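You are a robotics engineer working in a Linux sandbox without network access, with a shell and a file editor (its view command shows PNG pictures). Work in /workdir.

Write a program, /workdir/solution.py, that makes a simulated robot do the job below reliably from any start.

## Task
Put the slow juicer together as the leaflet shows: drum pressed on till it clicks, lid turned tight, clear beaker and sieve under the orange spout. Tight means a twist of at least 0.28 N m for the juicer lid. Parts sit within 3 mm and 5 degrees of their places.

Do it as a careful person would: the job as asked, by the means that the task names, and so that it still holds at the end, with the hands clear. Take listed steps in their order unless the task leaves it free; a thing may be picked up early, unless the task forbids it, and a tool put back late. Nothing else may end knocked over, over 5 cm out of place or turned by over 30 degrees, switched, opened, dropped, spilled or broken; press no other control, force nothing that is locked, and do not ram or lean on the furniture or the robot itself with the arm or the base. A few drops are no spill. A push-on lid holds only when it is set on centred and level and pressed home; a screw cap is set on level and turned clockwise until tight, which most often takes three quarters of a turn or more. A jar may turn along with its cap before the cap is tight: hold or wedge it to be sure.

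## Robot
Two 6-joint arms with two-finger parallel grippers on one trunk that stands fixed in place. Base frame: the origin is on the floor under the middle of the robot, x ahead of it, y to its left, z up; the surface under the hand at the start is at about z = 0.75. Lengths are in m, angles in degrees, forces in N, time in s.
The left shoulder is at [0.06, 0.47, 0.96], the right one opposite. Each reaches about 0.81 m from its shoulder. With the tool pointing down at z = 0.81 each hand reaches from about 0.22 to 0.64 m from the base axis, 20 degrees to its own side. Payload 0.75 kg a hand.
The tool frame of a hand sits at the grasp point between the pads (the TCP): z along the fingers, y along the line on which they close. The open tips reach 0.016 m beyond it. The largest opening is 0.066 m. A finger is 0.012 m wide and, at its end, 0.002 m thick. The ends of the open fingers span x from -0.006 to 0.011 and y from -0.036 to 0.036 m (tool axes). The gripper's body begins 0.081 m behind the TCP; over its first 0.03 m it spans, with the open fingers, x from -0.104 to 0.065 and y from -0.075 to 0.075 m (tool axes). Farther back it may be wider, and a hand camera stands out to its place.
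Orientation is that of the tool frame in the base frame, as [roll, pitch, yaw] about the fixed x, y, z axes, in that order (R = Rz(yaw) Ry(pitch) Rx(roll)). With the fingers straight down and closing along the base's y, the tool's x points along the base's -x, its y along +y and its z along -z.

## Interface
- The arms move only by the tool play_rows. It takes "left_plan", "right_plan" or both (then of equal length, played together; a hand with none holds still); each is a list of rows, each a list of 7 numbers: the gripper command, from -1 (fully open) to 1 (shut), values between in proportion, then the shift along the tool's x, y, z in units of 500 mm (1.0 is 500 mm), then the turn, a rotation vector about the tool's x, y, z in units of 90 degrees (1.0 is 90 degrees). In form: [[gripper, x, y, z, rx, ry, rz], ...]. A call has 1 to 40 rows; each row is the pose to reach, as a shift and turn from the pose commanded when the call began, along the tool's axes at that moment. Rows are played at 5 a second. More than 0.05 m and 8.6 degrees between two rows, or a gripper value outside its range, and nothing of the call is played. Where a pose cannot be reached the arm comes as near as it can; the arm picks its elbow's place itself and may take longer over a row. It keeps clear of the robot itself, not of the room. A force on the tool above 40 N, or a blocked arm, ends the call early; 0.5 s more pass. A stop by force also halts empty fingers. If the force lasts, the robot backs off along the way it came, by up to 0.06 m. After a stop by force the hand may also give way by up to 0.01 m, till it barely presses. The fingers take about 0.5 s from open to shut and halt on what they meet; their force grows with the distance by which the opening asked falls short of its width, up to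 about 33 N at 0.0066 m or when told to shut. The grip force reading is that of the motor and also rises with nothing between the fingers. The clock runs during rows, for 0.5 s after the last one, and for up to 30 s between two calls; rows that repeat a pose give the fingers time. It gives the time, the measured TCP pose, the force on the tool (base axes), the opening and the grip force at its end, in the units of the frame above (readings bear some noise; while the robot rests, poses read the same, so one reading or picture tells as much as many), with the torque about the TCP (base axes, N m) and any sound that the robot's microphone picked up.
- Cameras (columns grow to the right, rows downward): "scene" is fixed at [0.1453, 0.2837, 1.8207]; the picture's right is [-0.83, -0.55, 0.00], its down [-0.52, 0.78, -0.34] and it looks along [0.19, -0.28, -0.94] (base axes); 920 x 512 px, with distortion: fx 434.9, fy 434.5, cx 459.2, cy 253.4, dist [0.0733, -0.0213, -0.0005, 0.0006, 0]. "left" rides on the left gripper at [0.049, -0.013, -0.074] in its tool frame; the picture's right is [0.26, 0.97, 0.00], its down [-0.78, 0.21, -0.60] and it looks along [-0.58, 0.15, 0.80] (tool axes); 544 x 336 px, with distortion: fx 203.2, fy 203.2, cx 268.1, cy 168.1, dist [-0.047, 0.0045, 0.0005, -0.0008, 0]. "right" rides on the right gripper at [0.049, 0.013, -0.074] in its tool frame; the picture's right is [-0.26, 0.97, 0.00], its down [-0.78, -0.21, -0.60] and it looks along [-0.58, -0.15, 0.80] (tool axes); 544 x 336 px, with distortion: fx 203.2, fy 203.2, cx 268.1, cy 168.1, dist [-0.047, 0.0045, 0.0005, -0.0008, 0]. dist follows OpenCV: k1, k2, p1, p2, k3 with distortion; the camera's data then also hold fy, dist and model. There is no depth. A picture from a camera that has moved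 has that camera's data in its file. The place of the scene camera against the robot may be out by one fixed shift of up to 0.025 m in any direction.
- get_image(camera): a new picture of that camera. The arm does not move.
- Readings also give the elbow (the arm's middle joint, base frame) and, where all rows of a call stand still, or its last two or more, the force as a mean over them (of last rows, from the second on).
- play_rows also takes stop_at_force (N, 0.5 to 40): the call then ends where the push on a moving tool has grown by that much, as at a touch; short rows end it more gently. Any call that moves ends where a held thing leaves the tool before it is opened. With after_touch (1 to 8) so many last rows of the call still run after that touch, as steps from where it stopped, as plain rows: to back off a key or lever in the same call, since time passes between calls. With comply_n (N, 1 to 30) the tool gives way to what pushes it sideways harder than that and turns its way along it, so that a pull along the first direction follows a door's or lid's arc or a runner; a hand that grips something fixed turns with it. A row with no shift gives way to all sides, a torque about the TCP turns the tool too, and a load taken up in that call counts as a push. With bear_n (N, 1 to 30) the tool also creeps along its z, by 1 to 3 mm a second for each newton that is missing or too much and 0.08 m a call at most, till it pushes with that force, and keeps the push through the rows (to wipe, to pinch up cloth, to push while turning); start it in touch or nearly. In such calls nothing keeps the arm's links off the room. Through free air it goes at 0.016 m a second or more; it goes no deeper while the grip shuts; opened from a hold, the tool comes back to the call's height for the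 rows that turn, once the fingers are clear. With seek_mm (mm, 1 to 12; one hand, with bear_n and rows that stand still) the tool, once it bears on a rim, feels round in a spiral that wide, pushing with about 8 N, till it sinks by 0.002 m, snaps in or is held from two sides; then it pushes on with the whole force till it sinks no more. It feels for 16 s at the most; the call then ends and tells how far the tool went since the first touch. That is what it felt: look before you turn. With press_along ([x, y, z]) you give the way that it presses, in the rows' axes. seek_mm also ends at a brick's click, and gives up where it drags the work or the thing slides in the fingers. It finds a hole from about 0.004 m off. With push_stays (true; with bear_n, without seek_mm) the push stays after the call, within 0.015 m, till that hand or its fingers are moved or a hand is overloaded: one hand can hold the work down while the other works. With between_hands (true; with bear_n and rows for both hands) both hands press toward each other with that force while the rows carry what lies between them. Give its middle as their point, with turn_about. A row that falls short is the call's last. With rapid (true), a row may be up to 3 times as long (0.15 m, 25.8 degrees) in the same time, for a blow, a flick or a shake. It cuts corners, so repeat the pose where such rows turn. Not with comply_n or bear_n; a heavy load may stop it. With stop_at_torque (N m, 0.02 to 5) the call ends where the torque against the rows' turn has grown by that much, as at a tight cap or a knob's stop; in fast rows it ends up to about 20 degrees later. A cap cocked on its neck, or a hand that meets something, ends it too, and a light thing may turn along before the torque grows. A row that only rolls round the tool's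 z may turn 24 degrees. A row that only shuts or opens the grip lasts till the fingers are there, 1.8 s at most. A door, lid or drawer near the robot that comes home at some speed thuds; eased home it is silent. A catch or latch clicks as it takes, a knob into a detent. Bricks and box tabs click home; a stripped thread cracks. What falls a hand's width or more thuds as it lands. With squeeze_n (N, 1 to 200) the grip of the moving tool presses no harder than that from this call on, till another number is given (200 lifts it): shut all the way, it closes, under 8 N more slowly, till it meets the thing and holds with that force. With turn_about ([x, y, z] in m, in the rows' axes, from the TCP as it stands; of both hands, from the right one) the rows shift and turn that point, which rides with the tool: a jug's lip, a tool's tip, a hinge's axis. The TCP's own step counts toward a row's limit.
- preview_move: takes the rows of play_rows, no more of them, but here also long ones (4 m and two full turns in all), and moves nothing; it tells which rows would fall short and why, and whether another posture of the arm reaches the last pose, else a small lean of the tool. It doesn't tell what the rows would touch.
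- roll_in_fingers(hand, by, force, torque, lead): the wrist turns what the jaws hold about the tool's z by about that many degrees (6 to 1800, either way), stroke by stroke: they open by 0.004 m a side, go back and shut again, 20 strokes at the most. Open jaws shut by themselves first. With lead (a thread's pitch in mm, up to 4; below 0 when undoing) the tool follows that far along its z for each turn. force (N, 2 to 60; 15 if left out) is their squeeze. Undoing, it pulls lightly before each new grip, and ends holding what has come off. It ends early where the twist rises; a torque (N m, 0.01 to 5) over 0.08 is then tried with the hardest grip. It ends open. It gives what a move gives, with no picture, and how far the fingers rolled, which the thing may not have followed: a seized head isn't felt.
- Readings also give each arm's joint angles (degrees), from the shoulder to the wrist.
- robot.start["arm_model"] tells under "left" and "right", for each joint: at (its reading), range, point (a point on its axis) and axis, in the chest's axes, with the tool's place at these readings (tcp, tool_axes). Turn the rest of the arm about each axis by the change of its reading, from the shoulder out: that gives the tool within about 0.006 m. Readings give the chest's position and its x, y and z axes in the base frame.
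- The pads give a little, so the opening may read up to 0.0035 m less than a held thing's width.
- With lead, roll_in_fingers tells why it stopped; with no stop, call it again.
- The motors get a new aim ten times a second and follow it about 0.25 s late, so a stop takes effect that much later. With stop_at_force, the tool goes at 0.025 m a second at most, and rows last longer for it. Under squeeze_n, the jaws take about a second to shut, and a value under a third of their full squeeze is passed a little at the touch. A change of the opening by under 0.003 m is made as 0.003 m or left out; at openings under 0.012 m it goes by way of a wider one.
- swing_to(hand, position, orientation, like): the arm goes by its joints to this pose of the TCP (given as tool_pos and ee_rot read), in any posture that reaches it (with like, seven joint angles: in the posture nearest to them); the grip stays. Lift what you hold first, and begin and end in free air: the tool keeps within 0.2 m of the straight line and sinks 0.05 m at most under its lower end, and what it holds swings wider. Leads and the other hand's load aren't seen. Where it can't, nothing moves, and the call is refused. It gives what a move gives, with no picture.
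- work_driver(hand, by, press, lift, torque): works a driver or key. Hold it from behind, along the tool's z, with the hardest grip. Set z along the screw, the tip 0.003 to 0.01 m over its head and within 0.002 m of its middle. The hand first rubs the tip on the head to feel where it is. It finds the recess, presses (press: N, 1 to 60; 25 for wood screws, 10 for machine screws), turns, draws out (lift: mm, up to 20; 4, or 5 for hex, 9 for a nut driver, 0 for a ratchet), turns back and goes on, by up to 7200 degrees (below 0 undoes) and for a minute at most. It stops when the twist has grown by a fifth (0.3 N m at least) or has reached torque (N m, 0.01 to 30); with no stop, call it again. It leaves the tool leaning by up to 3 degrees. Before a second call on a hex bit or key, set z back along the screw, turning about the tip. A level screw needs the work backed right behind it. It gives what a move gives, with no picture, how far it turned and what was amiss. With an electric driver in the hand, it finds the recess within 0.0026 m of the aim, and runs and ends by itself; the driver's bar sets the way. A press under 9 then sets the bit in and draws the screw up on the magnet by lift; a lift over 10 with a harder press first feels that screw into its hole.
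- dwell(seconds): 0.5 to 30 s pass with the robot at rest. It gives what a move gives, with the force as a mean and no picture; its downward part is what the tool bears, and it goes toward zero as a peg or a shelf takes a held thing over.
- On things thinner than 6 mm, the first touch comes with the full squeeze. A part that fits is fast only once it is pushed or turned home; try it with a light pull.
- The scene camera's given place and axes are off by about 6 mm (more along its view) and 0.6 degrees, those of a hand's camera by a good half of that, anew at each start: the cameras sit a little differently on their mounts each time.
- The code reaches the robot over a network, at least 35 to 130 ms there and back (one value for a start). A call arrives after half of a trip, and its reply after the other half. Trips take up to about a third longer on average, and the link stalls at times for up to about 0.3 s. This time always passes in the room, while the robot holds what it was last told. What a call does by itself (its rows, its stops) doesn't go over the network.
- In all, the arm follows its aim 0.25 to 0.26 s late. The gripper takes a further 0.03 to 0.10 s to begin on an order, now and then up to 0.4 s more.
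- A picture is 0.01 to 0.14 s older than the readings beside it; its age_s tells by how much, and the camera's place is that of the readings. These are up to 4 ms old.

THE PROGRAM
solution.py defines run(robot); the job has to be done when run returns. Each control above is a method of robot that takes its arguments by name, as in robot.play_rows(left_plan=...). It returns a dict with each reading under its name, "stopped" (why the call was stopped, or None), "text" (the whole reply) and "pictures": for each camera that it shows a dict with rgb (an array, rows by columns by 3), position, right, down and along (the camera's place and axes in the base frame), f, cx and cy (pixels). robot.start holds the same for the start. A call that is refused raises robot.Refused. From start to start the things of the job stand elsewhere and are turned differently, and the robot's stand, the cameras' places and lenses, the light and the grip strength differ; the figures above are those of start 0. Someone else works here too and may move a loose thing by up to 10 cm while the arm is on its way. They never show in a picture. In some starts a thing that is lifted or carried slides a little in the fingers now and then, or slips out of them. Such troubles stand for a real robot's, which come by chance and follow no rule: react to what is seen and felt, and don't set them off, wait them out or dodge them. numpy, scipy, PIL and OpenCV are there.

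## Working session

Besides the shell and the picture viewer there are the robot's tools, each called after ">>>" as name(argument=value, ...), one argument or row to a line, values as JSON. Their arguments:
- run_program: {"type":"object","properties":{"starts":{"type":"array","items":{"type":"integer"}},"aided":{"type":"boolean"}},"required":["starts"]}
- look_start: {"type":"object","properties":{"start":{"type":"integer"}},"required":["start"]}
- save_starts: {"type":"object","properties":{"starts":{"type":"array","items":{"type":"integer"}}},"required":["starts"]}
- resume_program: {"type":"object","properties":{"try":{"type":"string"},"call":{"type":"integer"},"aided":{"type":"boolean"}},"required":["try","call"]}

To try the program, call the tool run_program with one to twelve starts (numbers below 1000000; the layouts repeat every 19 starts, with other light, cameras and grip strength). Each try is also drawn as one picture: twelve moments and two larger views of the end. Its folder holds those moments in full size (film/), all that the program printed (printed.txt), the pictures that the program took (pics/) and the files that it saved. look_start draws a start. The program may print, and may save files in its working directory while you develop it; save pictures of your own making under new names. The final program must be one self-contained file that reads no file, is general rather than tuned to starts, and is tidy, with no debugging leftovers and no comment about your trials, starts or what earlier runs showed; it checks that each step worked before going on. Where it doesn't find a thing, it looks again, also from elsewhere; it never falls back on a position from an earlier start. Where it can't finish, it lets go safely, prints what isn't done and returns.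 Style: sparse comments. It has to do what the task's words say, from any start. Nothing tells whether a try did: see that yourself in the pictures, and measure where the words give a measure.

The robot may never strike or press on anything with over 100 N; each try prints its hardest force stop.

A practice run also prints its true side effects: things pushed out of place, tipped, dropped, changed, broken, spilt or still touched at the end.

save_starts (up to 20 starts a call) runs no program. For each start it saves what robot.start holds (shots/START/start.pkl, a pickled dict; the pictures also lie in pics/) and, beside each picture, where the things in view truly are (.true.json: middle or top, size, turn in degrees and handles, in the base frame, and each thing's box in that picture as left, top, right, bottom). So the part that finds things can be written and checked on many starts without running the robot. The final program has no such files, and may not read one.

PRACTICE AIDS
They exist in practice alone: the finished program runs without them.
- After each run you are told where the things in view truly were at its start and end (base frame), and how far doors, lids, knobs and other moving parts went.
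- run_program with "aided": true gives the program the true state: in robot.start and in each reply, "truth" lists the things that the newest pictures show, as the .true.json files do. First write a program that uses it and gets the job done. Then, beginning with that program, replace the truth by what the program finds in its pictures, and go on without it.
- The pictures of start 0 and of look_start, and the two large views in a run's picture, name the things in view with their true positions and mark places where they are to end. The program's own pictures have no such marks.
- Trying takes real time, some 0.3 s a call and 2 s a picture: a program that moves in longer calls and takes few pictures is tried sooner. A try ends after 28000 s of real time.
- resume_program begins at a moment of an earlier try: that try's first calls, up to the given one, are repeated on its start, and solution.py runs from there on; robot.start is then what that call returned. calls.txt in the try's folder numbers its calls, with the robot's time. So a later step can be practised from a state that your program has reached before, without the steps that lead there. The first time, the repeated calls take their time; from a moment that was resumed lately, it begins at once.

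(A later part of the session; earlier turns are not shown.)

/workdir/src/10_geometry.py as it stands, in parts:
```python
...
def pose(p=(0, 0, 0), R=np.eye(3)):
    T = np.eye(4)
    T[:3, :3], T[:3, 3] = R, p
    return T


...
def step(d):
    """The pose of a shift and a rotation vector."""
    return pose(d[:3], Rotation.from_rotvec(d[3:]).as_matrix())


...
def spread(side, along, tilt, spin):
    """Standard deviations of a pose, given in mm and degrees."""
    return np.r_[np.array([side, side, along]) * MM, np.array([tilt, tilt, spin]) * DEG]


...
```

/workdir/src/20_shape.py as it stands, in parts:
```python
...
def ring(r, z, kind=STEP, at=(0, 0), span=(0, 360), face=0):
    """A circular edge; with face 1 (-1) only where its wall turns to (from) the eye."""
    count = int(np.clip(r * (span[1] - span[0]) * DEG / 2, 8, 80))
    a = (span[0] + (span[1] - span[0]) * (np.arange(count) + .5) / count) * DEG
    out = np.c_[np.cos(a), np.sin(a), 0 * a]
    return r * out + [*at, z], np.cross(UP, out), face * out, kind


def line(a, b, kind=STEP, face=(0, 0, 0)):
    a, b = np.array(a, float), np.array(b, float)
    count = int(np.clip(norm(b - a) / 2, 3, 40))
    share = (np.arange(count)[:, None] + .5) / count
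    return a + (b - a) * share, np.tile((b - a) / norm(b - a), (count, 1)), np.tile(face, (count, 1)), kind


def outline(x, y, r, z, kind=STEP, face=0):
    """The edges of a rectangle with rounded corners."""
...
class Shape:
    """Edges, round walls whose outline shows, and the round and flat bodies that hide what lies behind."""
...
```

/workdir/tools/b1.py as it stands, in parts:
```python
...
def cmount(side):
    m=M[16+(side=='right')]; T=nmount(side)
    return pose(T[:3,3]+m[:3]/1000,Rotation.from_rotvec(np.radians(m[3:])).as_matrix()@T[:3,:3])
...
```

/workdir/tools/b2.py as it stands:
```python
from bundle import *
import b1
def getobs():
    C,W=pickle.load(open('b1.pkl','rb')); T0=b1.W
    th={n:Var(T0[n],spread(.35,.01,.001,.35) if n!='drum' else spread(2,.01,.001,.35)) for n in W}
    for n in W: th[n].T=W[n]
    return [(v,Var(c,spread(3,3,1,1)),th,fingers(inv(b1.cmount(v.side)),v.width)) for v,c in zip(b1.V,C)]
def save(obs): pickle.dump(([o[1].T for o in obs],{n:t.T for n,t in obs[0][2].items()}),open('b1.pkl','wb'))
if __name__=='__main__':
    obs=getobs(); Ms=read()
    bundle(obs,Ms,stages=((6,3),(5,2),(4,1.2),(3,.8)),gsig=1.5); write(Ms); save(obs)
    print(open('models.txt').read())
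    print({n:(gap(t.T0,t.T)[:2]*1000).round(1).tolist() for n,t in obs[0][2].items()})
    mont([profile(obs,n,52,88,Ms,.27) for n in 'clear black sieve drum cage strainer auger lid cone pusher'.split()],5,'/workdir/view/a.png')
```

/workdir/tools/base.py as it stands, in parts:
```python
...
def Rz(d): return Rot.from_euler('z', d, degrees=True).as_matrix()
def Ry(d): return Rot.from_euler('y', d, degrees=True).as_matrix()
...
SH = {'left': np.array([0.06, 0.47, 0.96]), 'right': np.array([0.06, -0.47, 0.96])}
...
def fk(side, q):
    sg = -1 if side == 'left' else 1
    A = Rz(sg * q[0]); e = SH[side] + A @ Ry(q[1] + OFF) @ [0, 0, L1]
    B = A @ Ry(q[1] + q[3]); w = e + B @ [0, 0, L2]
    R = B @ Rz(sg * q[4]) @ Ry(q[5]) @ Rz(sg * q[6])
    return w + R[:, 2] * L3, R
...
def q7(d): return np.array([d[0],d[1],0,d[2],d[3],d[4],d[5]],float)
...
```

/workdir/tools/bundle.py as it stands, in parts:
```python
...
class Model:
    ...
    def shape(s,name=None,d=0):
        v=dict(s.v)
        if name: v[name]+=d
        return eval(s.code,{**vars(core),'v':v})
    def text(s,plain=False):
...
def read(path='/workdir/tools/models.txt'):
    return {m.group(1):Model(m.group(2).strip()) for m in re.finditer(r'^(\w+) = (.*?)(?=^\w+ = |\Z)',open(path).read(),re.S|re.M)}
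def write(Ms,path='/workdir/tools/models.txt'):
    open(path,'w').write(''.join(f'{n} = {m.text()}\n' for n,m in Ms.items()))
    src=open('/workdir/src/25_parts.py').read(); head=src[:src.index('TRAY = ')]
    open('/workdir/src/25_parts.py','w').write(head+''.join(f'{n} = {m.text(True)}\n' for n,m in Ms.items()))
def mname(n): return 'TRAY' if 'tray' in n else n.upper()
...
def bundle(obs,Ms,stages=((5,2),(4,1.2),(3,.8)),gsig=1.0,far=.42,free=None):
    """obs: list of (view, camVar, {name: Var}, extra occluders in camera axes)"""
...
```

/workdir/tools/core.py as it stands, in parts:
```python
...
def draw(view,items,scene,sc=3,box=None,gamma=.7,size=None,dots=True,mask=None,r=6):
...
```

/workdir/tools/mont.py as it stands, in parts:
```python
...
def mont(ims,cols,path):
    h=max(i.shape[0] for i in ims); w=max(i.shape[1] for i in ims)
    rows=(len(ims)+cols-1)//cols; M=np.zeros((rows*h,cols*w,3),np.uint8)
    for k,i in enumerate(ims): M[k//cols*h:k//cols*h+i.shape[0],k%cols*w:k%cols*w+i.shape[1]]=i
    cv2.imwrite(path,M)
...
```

View /workdir/view/a.png

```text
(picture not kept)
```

```bash
cd /workdir/tools && cat > models.txt <<'EOF'
TRAY = Shape(outline(<a=105.4>, <b=150.5>, <r=13.5>, <=9.9>, TEAL, -1) + outline(<c=104.7>, <d=150>, <r>, <=2.4>, TEAL, 1))
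BASE = Shape(outline(<a=59.3>, <b=134.5>, <r=22.4>, <=11.2>, face=-1) + outline(<a>, <b>, <r>, <=2.3>, face=1)
             + [ring(<=53.9>, <=12>, face=1)]
             + [ring(r, z, span=span, face=face) for span in ((-65, 65), (115, 245))
                for r, z, face in ((<o=48>, <t=110>, -1), (<i=44>, <t>, 1), (<o>, <u=100>, 1), (<i>, <u>, -1))]
             + [ring(r, <=16>, at=(0, y)) for r in (<=31>, <=33.5>) for y in (<y=92.3>, -<y>)],
             [(<=54.2>, 14, <=49.6>, 97), (<s=5.7>, 104, <s>, 124)], [[(53.5, 12), (49, 99), (0, 99)]],
             [box((-56, 56), (-128, 128), (2, 10))])
CLEAR = Shape([ring(29.5, 64), ring(<=27.4>, 64), ring(<=29.1>, 0, face=1)]
              + [ring(<=29.6>, z, ORANGE) for z in (<=52.8>, <=36.9>, <=20.9>)], [(<r=29.5>, 3, <r>, 61)])
BLACK = Shape([ring(<=29.3>, <h=63.3>), ring(<=27.1>, <h>), ring(<=28.8>, <=0>)], [(<r=29.3>, 3, <r>, 61)],
              [[(0, 3), (27.3, 3), (27.3, 63), (29, 63), (29, 0)]])
SIEVE = Shape([ring(<=29.3>, <=30.9>), ring(<=24.9>, <=30.9>), ring(<=22.5>, <=14>, face=-1), ring(<=18>, <=2>, face=-1),
               ring(<=26>, <=16>, face=1)], [], [[(0, 1), (19, 1), (23, 14), (25, 30), (29, 30), (25, 16), (20, 0)]])
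SEAL = Shape([ring(<a=17>, <h=9.5>), ring(<b=10.1>, <h>), ring(<a>, <g=0>), ring(<b>, <g>)], [(<a>, 1, <a>, 9)],
             [[(10.3, 0), (10.3, 9.3), (16.8, 9.3), (16.8, 0)]])
DRUM = Shape([ring(<=42.5>, <=50.2>), ring(<r=43.1>, <=36.9>, DARK), ring(<r>, <=22.9>, DARK), ring(<=42>, <=0>, face=1),
              ring(<=40>, <=4>, face=-1), ring(<=8>, <=13.5>)]
             + [line((x, -46, z), (x, -<e=66>, z)) for x in (-<w=12>, <w>) for z in (<l=0>, <h=17>)]
             + [line((x, -<e>, <l>), (x, -<e>, <h>)) for x in (-<w>, <w>)]
             + [line((-<v=8>, y, z), (<v>, y, z)) for y, z in ((<f=98>, <k=15>), (<g=92>, <k>))]
             + [line((x, y, <m=2>), (x, y, <k>)) for x in (-<v>, <v>) for y in (<f>, <g>)],
             [(<q=42.9>, 3, <q>, 47)], [], [box((-11, 11), (-65, -43), (1, 16))])
CAGE = Shape([ring(r, z) for r in (<=37.4>, <=34.7>) for z in (<=54.8>, <=43>)]
             + [ring(r, z) for r in (<=37.4>, <=34>) for z in (<=6>, <=0>)], [],
             [[(35, low), (35, high), (37, high), (37, low)] for low, high in ((43.5, 54.5), (.5, 5.5))])
STRAINER = Shape([ring(<=32.9>, <=64.2>), ring(<=28.9>, <=64.3>), ring(<=29>, <=50>, face=-1), ring(<=32>, <=50>, face=1),
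                  ring(<=23.5>, <=8>), ring(<=22.5>, <=0>, face=1)], [(<=24>, 10, <=30>, 48)],
                 [[(20, 0), (29.3, 51), (29.3, 64), (32.5, 64), (31.5, 51), (29.5, 50), (22, 0)]])
AUGER = Shape([ring(<=6.8>, <=67.3>), ring(<=19.5>, <=42.5>), ring(<=22.5>, <=36>), ring(<=16>, <=0>, face=1)],
              [(<r=6.8>, 57, <r>, 66), (<=9>, 52, <=18>, 44)], [[(0, 67), (6.5, 67), (6.5, 54), (19, 42), (15, 0)]])
LID = Shape([ring(<=22.5>, <=84>), ring(<=20>, <=84>), ring(<=23>, <=39>, face=1), ring(<=40>, <=38>), ring(<=47>, <=29>, face=-1),
             ring(<=47.4>, <=0.6>, face=1), ring(<=47.4>, <=9>, face=1)], [(<r=23>, 44, <r>, 81), (<s=47>, 10, <s>, 28)])
CONE = Shape([ring(<=31.1>, <=33.4>), ring(<=28.9>, <=33.3>), ring(<=16.5>, <=14>), ring(<=17>, <=0>), ring(<=31>, <=24>, face=1),
              ring(<=19.5>, <=0>, face=1)], [(<r=31>, 25, <r>, 33)],
             [[(17, 0), (17, 13.5), (29.2, 25), (29.2, 33), (30.7, 33), (30.7, 24), (19, 12), (19, 0)]])
PUSHER = Shape([ring(<=13.8>, <=68.9>, face=-1), ring(<=20.3>, <=39>), ring(<=16>, <=0>)], [(<r=14>, 48, <r>, 67), (<s=16>, 2, <s>, 32)],
               [[(0, 68.5), (13.5, 68.5), (13.5, 45), (20, 39), (15.5, 35), (15.5, 0)]])
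EOF
cat > b3.py <<'EOF'
from b2 import *
obs=getobs(); Ms=read()
bundle(obs,Ms,stages=((6,3),(5,2),(4,1.2),(3,.8)),gsig=1.5); write(Ms); save(obs)
print(open('models.txt').read())
def show(lst,path,size=410,cols=4):
    S={n:m.shape() for n,m in Ms.items()}; ims=[]
    for k,n in lst:
        v,c,th,ex=obs[k]; v.T=c.T; bodies=[(S[mname(n_)],t.T) for n_,t in th.items()]+[(s,c.T@T) for s,T in ex]
        ims.append(draw(v,[(S[mname(n)],th[n].T)],bodies,box='fit',size=size,gamma=.6,r=8))
    mont(ims,cols,path)
show([(10,'drum'),(14,'drum'),(4,'drum'),(5,'sieve'),(13,'cage'),(19,'base'),(15,'base'),(26,'strainer'),(29,'auger'),(37,'lid'),(26,'cone'),(23,'pusher')],'/workdir/view/a.png')
EOF
time python3 b3.py
```

```text
CLEAR 0.57 0:0.52 1:0.50 2:0.57 3:0.66 4:0.64 5:0.49 6:0.63
SIEVE 0.75 0:0.76 1:0.84 2:0.95 3:0.69 4:0.49
SEAL 0.87 0:0.91 1:0.93 2:0.80 3:0.65 4:0.86
DRUM 0.58 0:0.51 1:0.77 2:0.70 3:0.51 4:0.40 5:0.40 6:0.88 7:0.72 8:0.29 9:0.88 10:0.23 11:0.18 12:0.50 13:0.51 14:0.31 15:0.26 16:0.29 17:0.26 18:0.54
TRAY 0.53 0:0.45 1:0.43 2:0.48 3:0.70 4:0.68 5:0.42 6:0.66 7:0.55 9:0.48 10:0.35 11:0.73 12:0.69 13:0.73 14:0.55 15:0.48
CAGE 0.68 0:0.72 1:0.68 2:0.67 3:0.70 4:0.69 5:0.74 6:0.61 7:0.65
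BASE 0.76 0:0.94 1:0.84 2:0.88 3:0.93 4:0.95 5:0.80 6:0.75 7:0.95 9:0.56 10:0.49 11:0.81 12:0.94 13:0.84 14:0.81 15:0.85 16:0.83 17:0.71 18:0.65 19:0.82 20:0.78 21:0.70 22:0.78 23:0.93 24:0.55 25:0.67 26:0.64 27:0.68 28:0.64 29:0.79 30:0.67
AUGER 0.66 0:0.73 1:0.56 2:0.59 3:0.79 4:0.95 5:0.87
CONE 0.85 0:0.88 1:0.83 2:0.90 3:0.75 4:0.84 5:0.62 6:0.88
LID 0.59 0:0.55 1:0.55 2:0.53 3:0.53 4:0.45 5:0.89 6:0.89 7:0.58 8:0.59
STRAINER 0.78 0:0.80 1:0.71 2:0.94 3:0.81 4:0.80 5:0.78 6:0.60
BLACK 0.78 0:0.80 1:0.75 2:0.82 3:0.78
PUSHER 0.76 0:0.73 1:0.83 2:0.75 3:0.72 4:0.61
TRAY = Shape(outline(<a=105.2>, <b=150.2>, <r=13.5>, <=10.3>, TEAL, -1) + outline(<c=104.6>, <d=149.6>, <r>, <=2.9>, TEAL, 1))
BASE = Shape(outline(<a=59.5>, <b=134.6>, <r=22.5>, <=11>, face=-1) + outline(<a>, <b>, <r>, <=2.6>, face=1)
             + [ring(<=54>, <=11.9>, face=1)]
             + [ring(r, z, span=span, face=face) for span in ((-65, 65), (115, 245))
                for r, z, face in ((<o=47.8>, <t=109>, -1), (<i=43.7>, <t>, 1), (<o>, <u=100>, 1), (<i>, <u>, -1))]
             + [ring(r, <=16.3>, at=(0, y)) for r in (<=32.7>, <=32.7>) for y in (<y=93.4>, -<y>)],
             [(<=54.2>, 14, <=49.7>, 97), (<s=5.8>, 104, <s>, 124)], [[(53.5, 12), (49, 99), (0, 99)]],
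             [box((-56, 56), (-128, 128), (2, 10))])
CLEAR = Shape([ring(29.5, 64), ring(<=27.4>, 64), ring(<=29.1>, 0, face=1)]
              + [ring(<=29.6>, z, ORANGE) for z in (<=52.9>, <=36.9>, <=20.9>)], [(<r=29.6>, 3, <r>, 61)])
BLACK = Shape([ring(<=29.3>, <h=63.8>), ring(<=27>, <h>), ring(<=29.1>, <=1.2>)], [(<r=29.2>, 3, <r>, 61)],
              [[(0, 3), (27.3, 3), (27.3, 63), (29, 63), (29, 0)]])
SIEVE = Shape([ring(<=29.3>, <=31>), ring(<=24.9>, <=30.9>), ring(<=22.8>, <=14.8>, face=-1), ring(<=16.8>, <=3.2>, face=-1),
               ring(<=28.8>, <=20.1>, face=1)], [], [[(0, 1), (19, 1), (23, 14), (25, 30), (29, 30), (25, 16), (20, 0)]])
SEAL = Shape([ring(<a=17>, <h=9.8>), ring(<b=10.1>, <h>), ring(<a>, <g=0.7>), ring(<b>, <g>)], [(<a>, 1, <a>, 9)],
             [[(10.3, 0), (10.3, 9.3), (16.8, 9.3), (16.8, 0)]])
DRUM = Shape([ring(<=42.6>, <=50.2>), ring(<r=43.2>, <=36.9>, DARK), ring(<r>, <=22.9>, DARK), ring(<=43>, <=1.4>, face=1),
              ring(<=41.1>, <=0.7>, face=-1), ring(<=7.8>, <=14>)]
             + [line((x, -46, z), (x, -<e=67.6>, z)) for x in (-<w=13>, <w>) for z in (<l=0.8>, <h=19.6>)]
             + [line((x, -<e>, <l>), (x, -<e>, <h>)) for x in (-<w>, <w>)]
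             + [line((-<v=8.5>, y, z), (<v>, y, z)) for y, z in ((<f=97.7>, <k=11.4>), (<g=93.8>, <k>))]
             + [line((x, y, <m=2>), (x, y, <k>)) for x in (-<v>, <v>) for y in (<f>, <g>)],
             [(<q=42.9>, 3, <q>, 47)], [], [box((-11, 11), (-65, -43), (1, 16))])
CAGE = Shape([ring(r, z) for r in (<=37.4>, <=34.6>) for z in (<=54.9>, <=43.6>)]
             + [ring(r, z) for r in (<=37.6>, <=34.1>) for z in (<=6.7>, <=0.1>)], [],
             [[(35, low), (35, high), (37, high), (37, low)] for low, high in ((43.5, 54.5), (.5, 5.5))])
STRAINER = Shape([ring(<=32.9>, <=64.6>), ring(<=28.9>, <=64.7>), ring(<=27.6>, <=51.6>, face=-1), ring(<=31.6>, <=52.4>, face=1),
                  ring(<=24.1>, <=10.7>), ring(<=22.3>, <=0.1>, face=1)], [(<=24.1>, 10, <=30>, 48)],
                 [[(20, 0), (29.3, 51), (29.3, 64), (32.5, 64), (31.5, 51), (29.5, 50), (22, 0)]])
AUGER = Shape([ring(<=6.9>, <=67.4>), ring(<=18.8>, <=43.3>), ring(<=21.9>, <=33.8>), ring(<=16>, <=-0.1>, face=1)],
              [(<r=6.8>, 57, <r>, 66), (<=8.7>, 52, <=18.3>, 44)], [[(0, 67), (6.5, 67), (6.5, 54), (19, 42), (15, 0)]])
LID = Shape([ring(<=21.7>, <=84.4>), ring(<=21.7>, <=84.4>), ring(<=22.8>, <=37.8>, face=1), ring(<=40>, <=37.6>), ring(<=46.2>, <=31.5>, face=-1),
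             ring(<=47.6>, <=1.3>, face=1), ring(<=46.7>, <=8>, face=1)], [(<r=23>, 44, <r>, 81), (<s=47>, 10, <s>, 28)])
CONE = Shape([ring(<=31>, <=33.8>), ring(<=28.8>, <=33.7>), ring(<=16.8>, <=14.9>), ring(<=17.3>, <=-0.2>), ring(<=30.9>, <=24.1>, face=1),
              ring(<=19.4>, <=1>, face=1)], [(<r=30.9>, 25, <r>, 33)],
             [[(17, 0), (17, 13.5), (29.2, 25), (29.2, 33), (30.7, 33), (30.7, 24), (19, 12), (19, 0)]])
PUSHER = Shape([ring(<=13.3>, <=70.3>, face=-1), ring(<=20.6>, <=39.8>), ring(<=15.9>, <=1>)], [(<r=13.9>, 48, <r>, 67), (<s=15.5>, 2, <s>, 32)],
               [[(0, 68.5), (13.5, 68.5), (13.5, 45), (20, 39), (15.5, 35), (15.5, 0)]])

real	0m7.185s
user	0m6.938s
sys	0m0.299s
```

View /workdir/view/a.png

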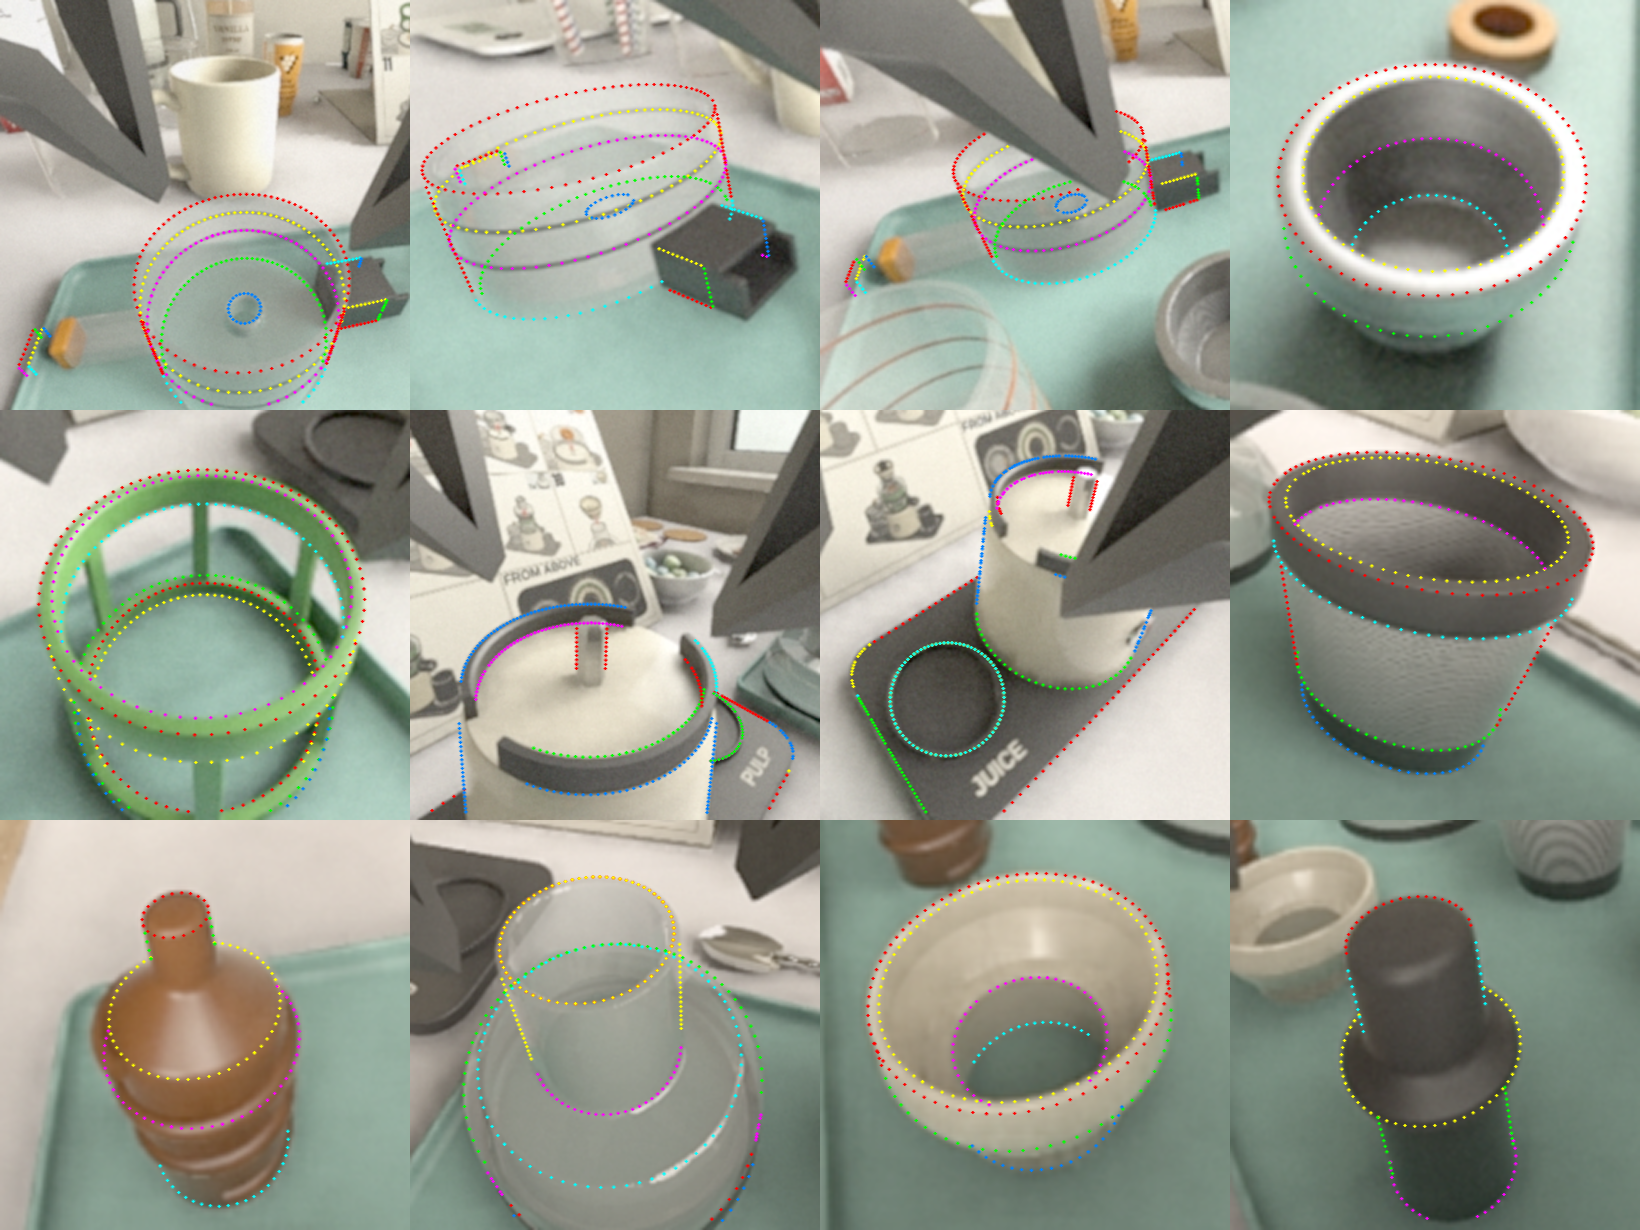

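```bash
cd /workdir/tools && python3 - <<'EOF'
import re
t=open('models.txt').read()
a=t.index('DRUM = '); b=t.index('CAGE = ')
t=t[:a]+'''DRUM = Shape([ring(<=42.6>, <=50.2>), ring(<r=43.2>, <=36.9>, DARK), ring(<r>, <=22.9>, DARK), ring(<=43>, <=1.4>, face=1),
              ring(<=41.1>, <=0.7>, face=-1), ring(<=7.8>, <=14>)]
             + [line((x, -46, z), (x, -<e=80>, z)) for x in (-<w=13>, <w>) for z in (<l=0.8>, <h=19.6>)]
             + [line((x, -<e>, <l>), (x, -<e>, <h>)) for x in (-<w>, <w>)]
             + [line((-<v=9>, y, <k=14>), (<v>, y, <k>)) for y in (<f=85>, <g=79>)]
             + [line((x, y, <m=1>), (x, y, <k>)) for x in (-<v>, <v>) for y in (<f>, <g>)],
             [(<q=42.9>, 3, <q>, 47)], [], [box((-12, 12), (-79, -43), (1.5, 18.5)), box((-8, 8), (80, 84), (2, 13))])
'''+t[b:]
t=t.replace('for r in (<=32.7>, <=32.7>) for y in (<y=93.4>','for r in (<=31.2>, <=34>) for y in (<y=94>')
t=t.replace('ring(<=21.7>, <=84.4>), ring(<=21.7>, <=84.4>)','ring(<=22>, <=84.4>)')
open('models.txt','w').write(t)
EOF
cat > b3.py <<'EOF'
from b2 import *
obs=getobs(); Ms=read()
bundle(obs,Ms,stages=((4,1.5),(3,.8),(3,.6)),gsig=1.5); write(Ms); save(obs)
print(Ms['DRUM'].text(),Ms['BASE'].text())
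# arm model
for side in ('left','right'):
    O=[o for o in obs if o[0].side==side]; Mt=b1.cmount(side)
    def tq(q):
        a=np.radians(q[1]+11.23); b=np.radians(q[1]+q[3]); R=B0.fk(side,q)[1]; z=R[:,2]; h=np.array([np.cos(np.radians(q[0])),(-1 if side=='left' else 1)*np.sin(np.radians(q[0])),0])
        t=z@h
        return np.array([.3058*np.sin(a)*1.6+.3*np.sin(b)*1.0+.06*t,.3*np.sin(b)*1.0+.06*t,np.hypot(z[0],z[1])])
    for mode in (0,1,2,3):
        def res(x):
            r=[]
            for v,c,th,ex in O:
                q=v.q+B0.q7(x[:6])
                if mode&1: t=tq(v.q); q=q+np.array([0,x[6]*t[0],0,x[7]*t[1],0,0,0]); R=B0.fk(side,q)[1]; Rf=B0.Rz((-1 if side=='left' else 1)*q[0])@B0.Ry(q[1]+q[3]); ax5=Rf[:,2]; ax6=(Rf@B0.Rz((-1 if side=='left' else 1)*q[4]))[:,1]; m=np.cross(R[:,2],[0,0,-1]); q=q+np.array([0,0,0,0,(-1 if side=='left' else 1)*x[8]*(m@ax5),x[9]*(m@ax6),0])
                T=pose(*B0.fk(side,q))@Mt
                if mode&2: T=pose(B0.SH[side])@step(x[10:16]*spread(1,1,1,1))@pose(-B0.SH[side])@T
                D=c.T@inv(T); r.append(np.r_[(c.T[:3,3]-T[:3,3])*1000,Rotation.from_matrix(D[:3,:3]).as_rotvec()/DEG*3])
            return np.r_[np.ravel(r),x*.02]
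        s=least_squares(res,np.zeros(16),loss='soft_l1',f_scale=.7); r=s.fun[:-16].reshape(-1,6)/[1,1,1,3,3,3]
        print(side,mode,s.x.round(2),'rms',r.std(0).round(2),'mad',(1.48*np.median(abs(r),0)).round(2))
        if mode==1: print(r.round(1).tolist())
EOF
time python3 b3.py
```

```text
CLEAR 0.53 0:0.47 1:0.45 2:0.51 3:0.64 4:0.62 5:0.47 6:0.56
SIEVE 0.67 0:0.70 1:0.75 2:0.66 3:0.61 4:0.49
SEAL 0.83 0:0.88 1:0.90 2:0.74 3:0.54 4:0.80
DRUM 0.57 0:0.44 1:0.76 2:0.68 3:0.47 4:0.35 5:0.33 6:0.83 7:0.63 8:0.10 9:0.71 10:0.73 11:0.66 12:0.75 13:0.66 14:0.69 15:0.20 16:0.49 17:0.43 18:0.48
TRAY 0.5 0:0.42 1:0.39 2:0.47 3:0.67 4:0.67 5:0.35 6:0.62 7:0.49 9:0.38 10:0.33 11:0.69 12:0.67 13:0.71 14:0.55 15:0.39
CAGE 0.61 0:0.65 1:0.61 2:0.58 3:0.62 4:0.63 5:0.69 6:0.54 7:0.60
BASE 0.71 0:0.92 1:0.87 2:0.83 3:0.94 4:0.88 5:0.76 6:0.71 7:0.94 9:0.47 10:0.40 11:0.74 12:0.94 13:0.80 14:0.79 15:0.81 16:0.80 17:0.63 18:0.53 19:0.79 20:0.75 21:0.61 22:0.65 23:0.88 24:0.50 25:0.53 26:0.66 27:0.54 28:0.66 29:0.75 30:0.61
AUGER 0.58 0:0.66 1:0.48 2:0.50 3:0.73 4:0.93 5:0.83
LID 0.53 0:0.46 1:0.46 2:0.46 3:0.39 4:0.86 5:0.87 6:0.53 7:0.54
STRAINER 0.74 0:0.76 1:0.66 2:0.93 3:0.73 4:0.78 5:0.74 6:0.54
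BLACK 0.74 0:0.75 1:0.71 2:0.79 3:0.72
CONE 0.81 0:0.85 1:0.78 2:0.87 3:0.66 4:0.80 5:0.64 6:0.85
PUSHER 0.7 0:0.67 1:0.78 2:0.71 3:0.61 4:0.52
Shape([ring(<=42.5>, <=50.2>), ring(<r=43.1>, <=36.9>, DARK), ring(<r>, <=22.8>, DARK), ring(<=43.2>, <=1.5>, face=1),
              ring(<=41.1>, <=0.4>, face=-1), ring(<=7.7>, <=14>)]
             + [line((x, -46, z), (x, -<e=81.7>, z)) for x in (-<w=12.9>, <w>) for z in (<l=0.6>, <h=19.5>)]
             + [line((x, -<e>, <l>), (x, -<e>, <h>)) for x in (-<w>, <w>)]
             + [line((-<v=6.6>, y, <k=16.7>), (<v>, y, <k>)) for y in (<f=83.8>, <g=76.7>)]
             + [line((x, y, <m=1>), (x, y, <k>)) for x in (-<v>, <v>) for y in (<f>, <g>)],
             [(<q=42.9>, 3, <q>, 47)], [], [box((-12, 12), (-79, -43), (1.5, 18.5)), box((-8, 8), (80, 84), (2, 13))]) Shape(outline(<a=59.4>, <b=134.4>, <r=22.2>, <=11.4>, face=-1) + outline(<a>, <b>, <r>, <=2.8>, face=1)
             + [ring(<=53.8>, <=12.3>, face=1)]
             + [ring(r, z, span=span, face=face) for span in ((-65, 65), (115, 245))
                for r, z, face in ((<o=47.7>, <t=109.5>, -1), (<i=43.7>, <t>, 1), (<o>, <u=100.3>, 1), (<i>, <u>, -1))]
             + [ring(r, <=16.3>, at=(0, y)) for r in (<=31.5>, <=31.5>) for y in (<y=95.3>, -<y>)],
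             [(<=54.2>, 14, <=49.7>, 97), (<s=5.8>, 104, <s>, 124)], [[(53.5, 12), (49, 99), (0, 99)]],
             [box((-56, 56), (-128, 128), (2, 10))])
left 0 [ 1.64  1.08 -1.25 -5.04  1.47 -3.99  0.    0.    0.    0.    0.    0.    0.    0.    0.    0.  ] rms [1.38 1.19 0.98 0.18 0.18 0.09] mad [1.77 1.65 1.08 0.34 0.22 0.1 ]
left 1 [ 1.62  1.11 -0.52 -4.99  1.54 -4.04  0.14 -3.42 -0.58  0.21  0.    0.    0.    0.    0.    0.  ] rms [0.96 1.22 1.01 0.15 0.27 0.09] mad [1.23 1.79 0.78 0.26 0.29 0.13]
[[-1.0, -2.0, 0.5, -0.1, -0.3, 0.1], [-1.6, -2.3, -1.8, 0.2, -0.5, 0.1], [-0.8, -3.6, -0.4, 0.2, -0.6, 0.0], [0.2, -1.6, 0.7, 0.0, -0.1, 0.1], [-0.9, -1.2, -1.5, 0.1, -0.4, 0.1], [-0.9, -2.5, -0.3, 0.2, -0.6, -0.0], [1.0, -1.0, 0.6, 0.0, 0.0, 0.1], [0.1, -0.6, -1.2, 0.1, -0.3, 0.2], [0.0, -1.0, -0.3, -0.0, -0.4, -0.1], [0.2, -2.5, 2.2, 0.1, -0.0, 0.0], [-1.2, -1.8, 0.3, 0.3, -0.4, 0.1], [-0.8, -0.8, -0.2, 0.2, -0.1, 0.1], [0.8, -1.7, 1.7, 0.1, -0.0, 0.1], [-0.2, -1.0, -0.2, 0.3, -0.4, 0.2], [0.5, 0.2, 0.1, 0.2, 0.1, 0.2], [0.2, -1.8, 0.7, 0.6, -0.1, 0.1], [0.4, 0.7, -1.1, 0.2, -0.1, 0.1], [1.1, 1.7, -1.9, 0.4, 0.2, 0.1], [1.7, -0.8, -0.1, 0.0, -0.1, -0.2], [1.6, 0.1, -0.5, 0.3, -0.1, -0.1], [1.6, 0.7, -0.0, 0.4, 0.4, -0.1]]
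left 2 [ 0.71  0.35 -0.43 -4.78  1.38 -4.37 -0.    0.   -0.    0.    2.41 -4.16 -1.14  0.26 -0.21 -0.68] rms [0.43 0.56 0.38 0.13 0.11 0.07] mad [0.5  0.55 0.3  0.1  0.13 0.08]
left 3 [ 0.71  0.26 -0.05 -4.72  1.43 -4.38  0.24 -1.76  0.02  0.18  2.57 -3.9  -1.35  0.29 -0.25 -0.71] rms [0.37 0.51 0.35 0.13 0.11 0.07] mad [0.41 0.52 0.31 0.1  0.12 0.09]
right 0 [-1.38  0.49 -1.09  3.37  1.93 -2.61  0.    0.    0.    0.    0.    0.    0.    0.    0.    0.  ] rms [0.72 0.73 1.39 0.32 0.18 0.07] mad [0.65 0.73 1.48 0.35 0.37 0.15]
right 1 [-1.4   0.87 -0.49  3.45  1.96 -2.66 -0.7  -2.82  0.59  0.15  0.    0.    0.    0.    0.    0.  ] rms [0.65 0.85 0.88 0.3  0.22 0.12] mad [0.63 1.1  0.99 0.35 0.24 0.15]
[[1.0, 0.4, -0.5, -0.2, 0.0, 0.1], [0.8, 0.3, -0.7, 0.2, -0.1, 0.1], [0.3, 0.8, -0.2, -0.3, 0.2, -0.0], [0.9, -0.2, 0.3, -0.0, 0.1, 0.1], [0.4, -0.9, -0.1, 0.6, 0.0, 0.2], [0.2, 0.0, 0.1, -0.1, 0.2, -0.0], [0.5, -0.8, 0.9, 0.1, 0.0, 0.1], [-0.1, -1.0, 1.1, 0.5, 0.1, 0.2], [0.4, -1.1, 0.7, 0.2, 0.3, 0.1], [1.3, 1.0, -1.5, -0.3, 0.3, 0.0], [0.6, 0.4, -1.0, 0.1, -0.0, 0.2], [-0.0, 1.5, -0.7, -0.3, 0.3, -0.1], [1.3, 0.5, -1.1, -0.2, 0.4, 0.0], [0.3, 0.1, -0.3, 0.3, 0.1, 0.1], [-0.4, 0.8, -0.4, -0.1, 0.3, -0.1], [0.0, 0.4, -0.1, -0.2, 0.1, 0.0], [-0.6, -0.5, 0.2, 0.3, 0.1, 0.1], [0.5, -0.3, 1.5, 0.5, 0.0, 0.3], [1.4, 0.7, 1.1, -0.2, 0.8, -0.1], [-1.6, -1.1, 0.2, 0.6, 0.1, 0.2], [0.4, -1.9, 1.9, 0.7, 0.3, 0.4], [0.3, -0.6, -0.8, 0.1, 0.4, -0.1], [-0.4, -0.9, 0.6, 0.2, 0.7, 0.1], [-0.1, -1.4, 1.5, 0.3, 0.6, 0.3]]
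right 2 [-0.54 -0.52 -0.58  3.01  1.75 -2.17  0.   -0.    0.    0.    3.27 -0.29  0.02  0.04  0.86 -0.53] rms [0.52 0.51 0.41 0.09 0.14 0.05] mad [0.37 0.42 0.31 0.08 0.12 0.06]
right 3 [-0.54 -0.54 -0.46  3.02  1.76 -2.15  0.14 -0.46  0.17  0.19  3.42 -0.28 -0.09  0.08  0.8  -0.52] rms [0.49 0.48 0.4  0.09 0.14 0.05] mad [0.39 0.38 0.32 0.08 0.09 0.06]
real	0m14.247s
user	0m14.078s
sys	0m0.228s
```

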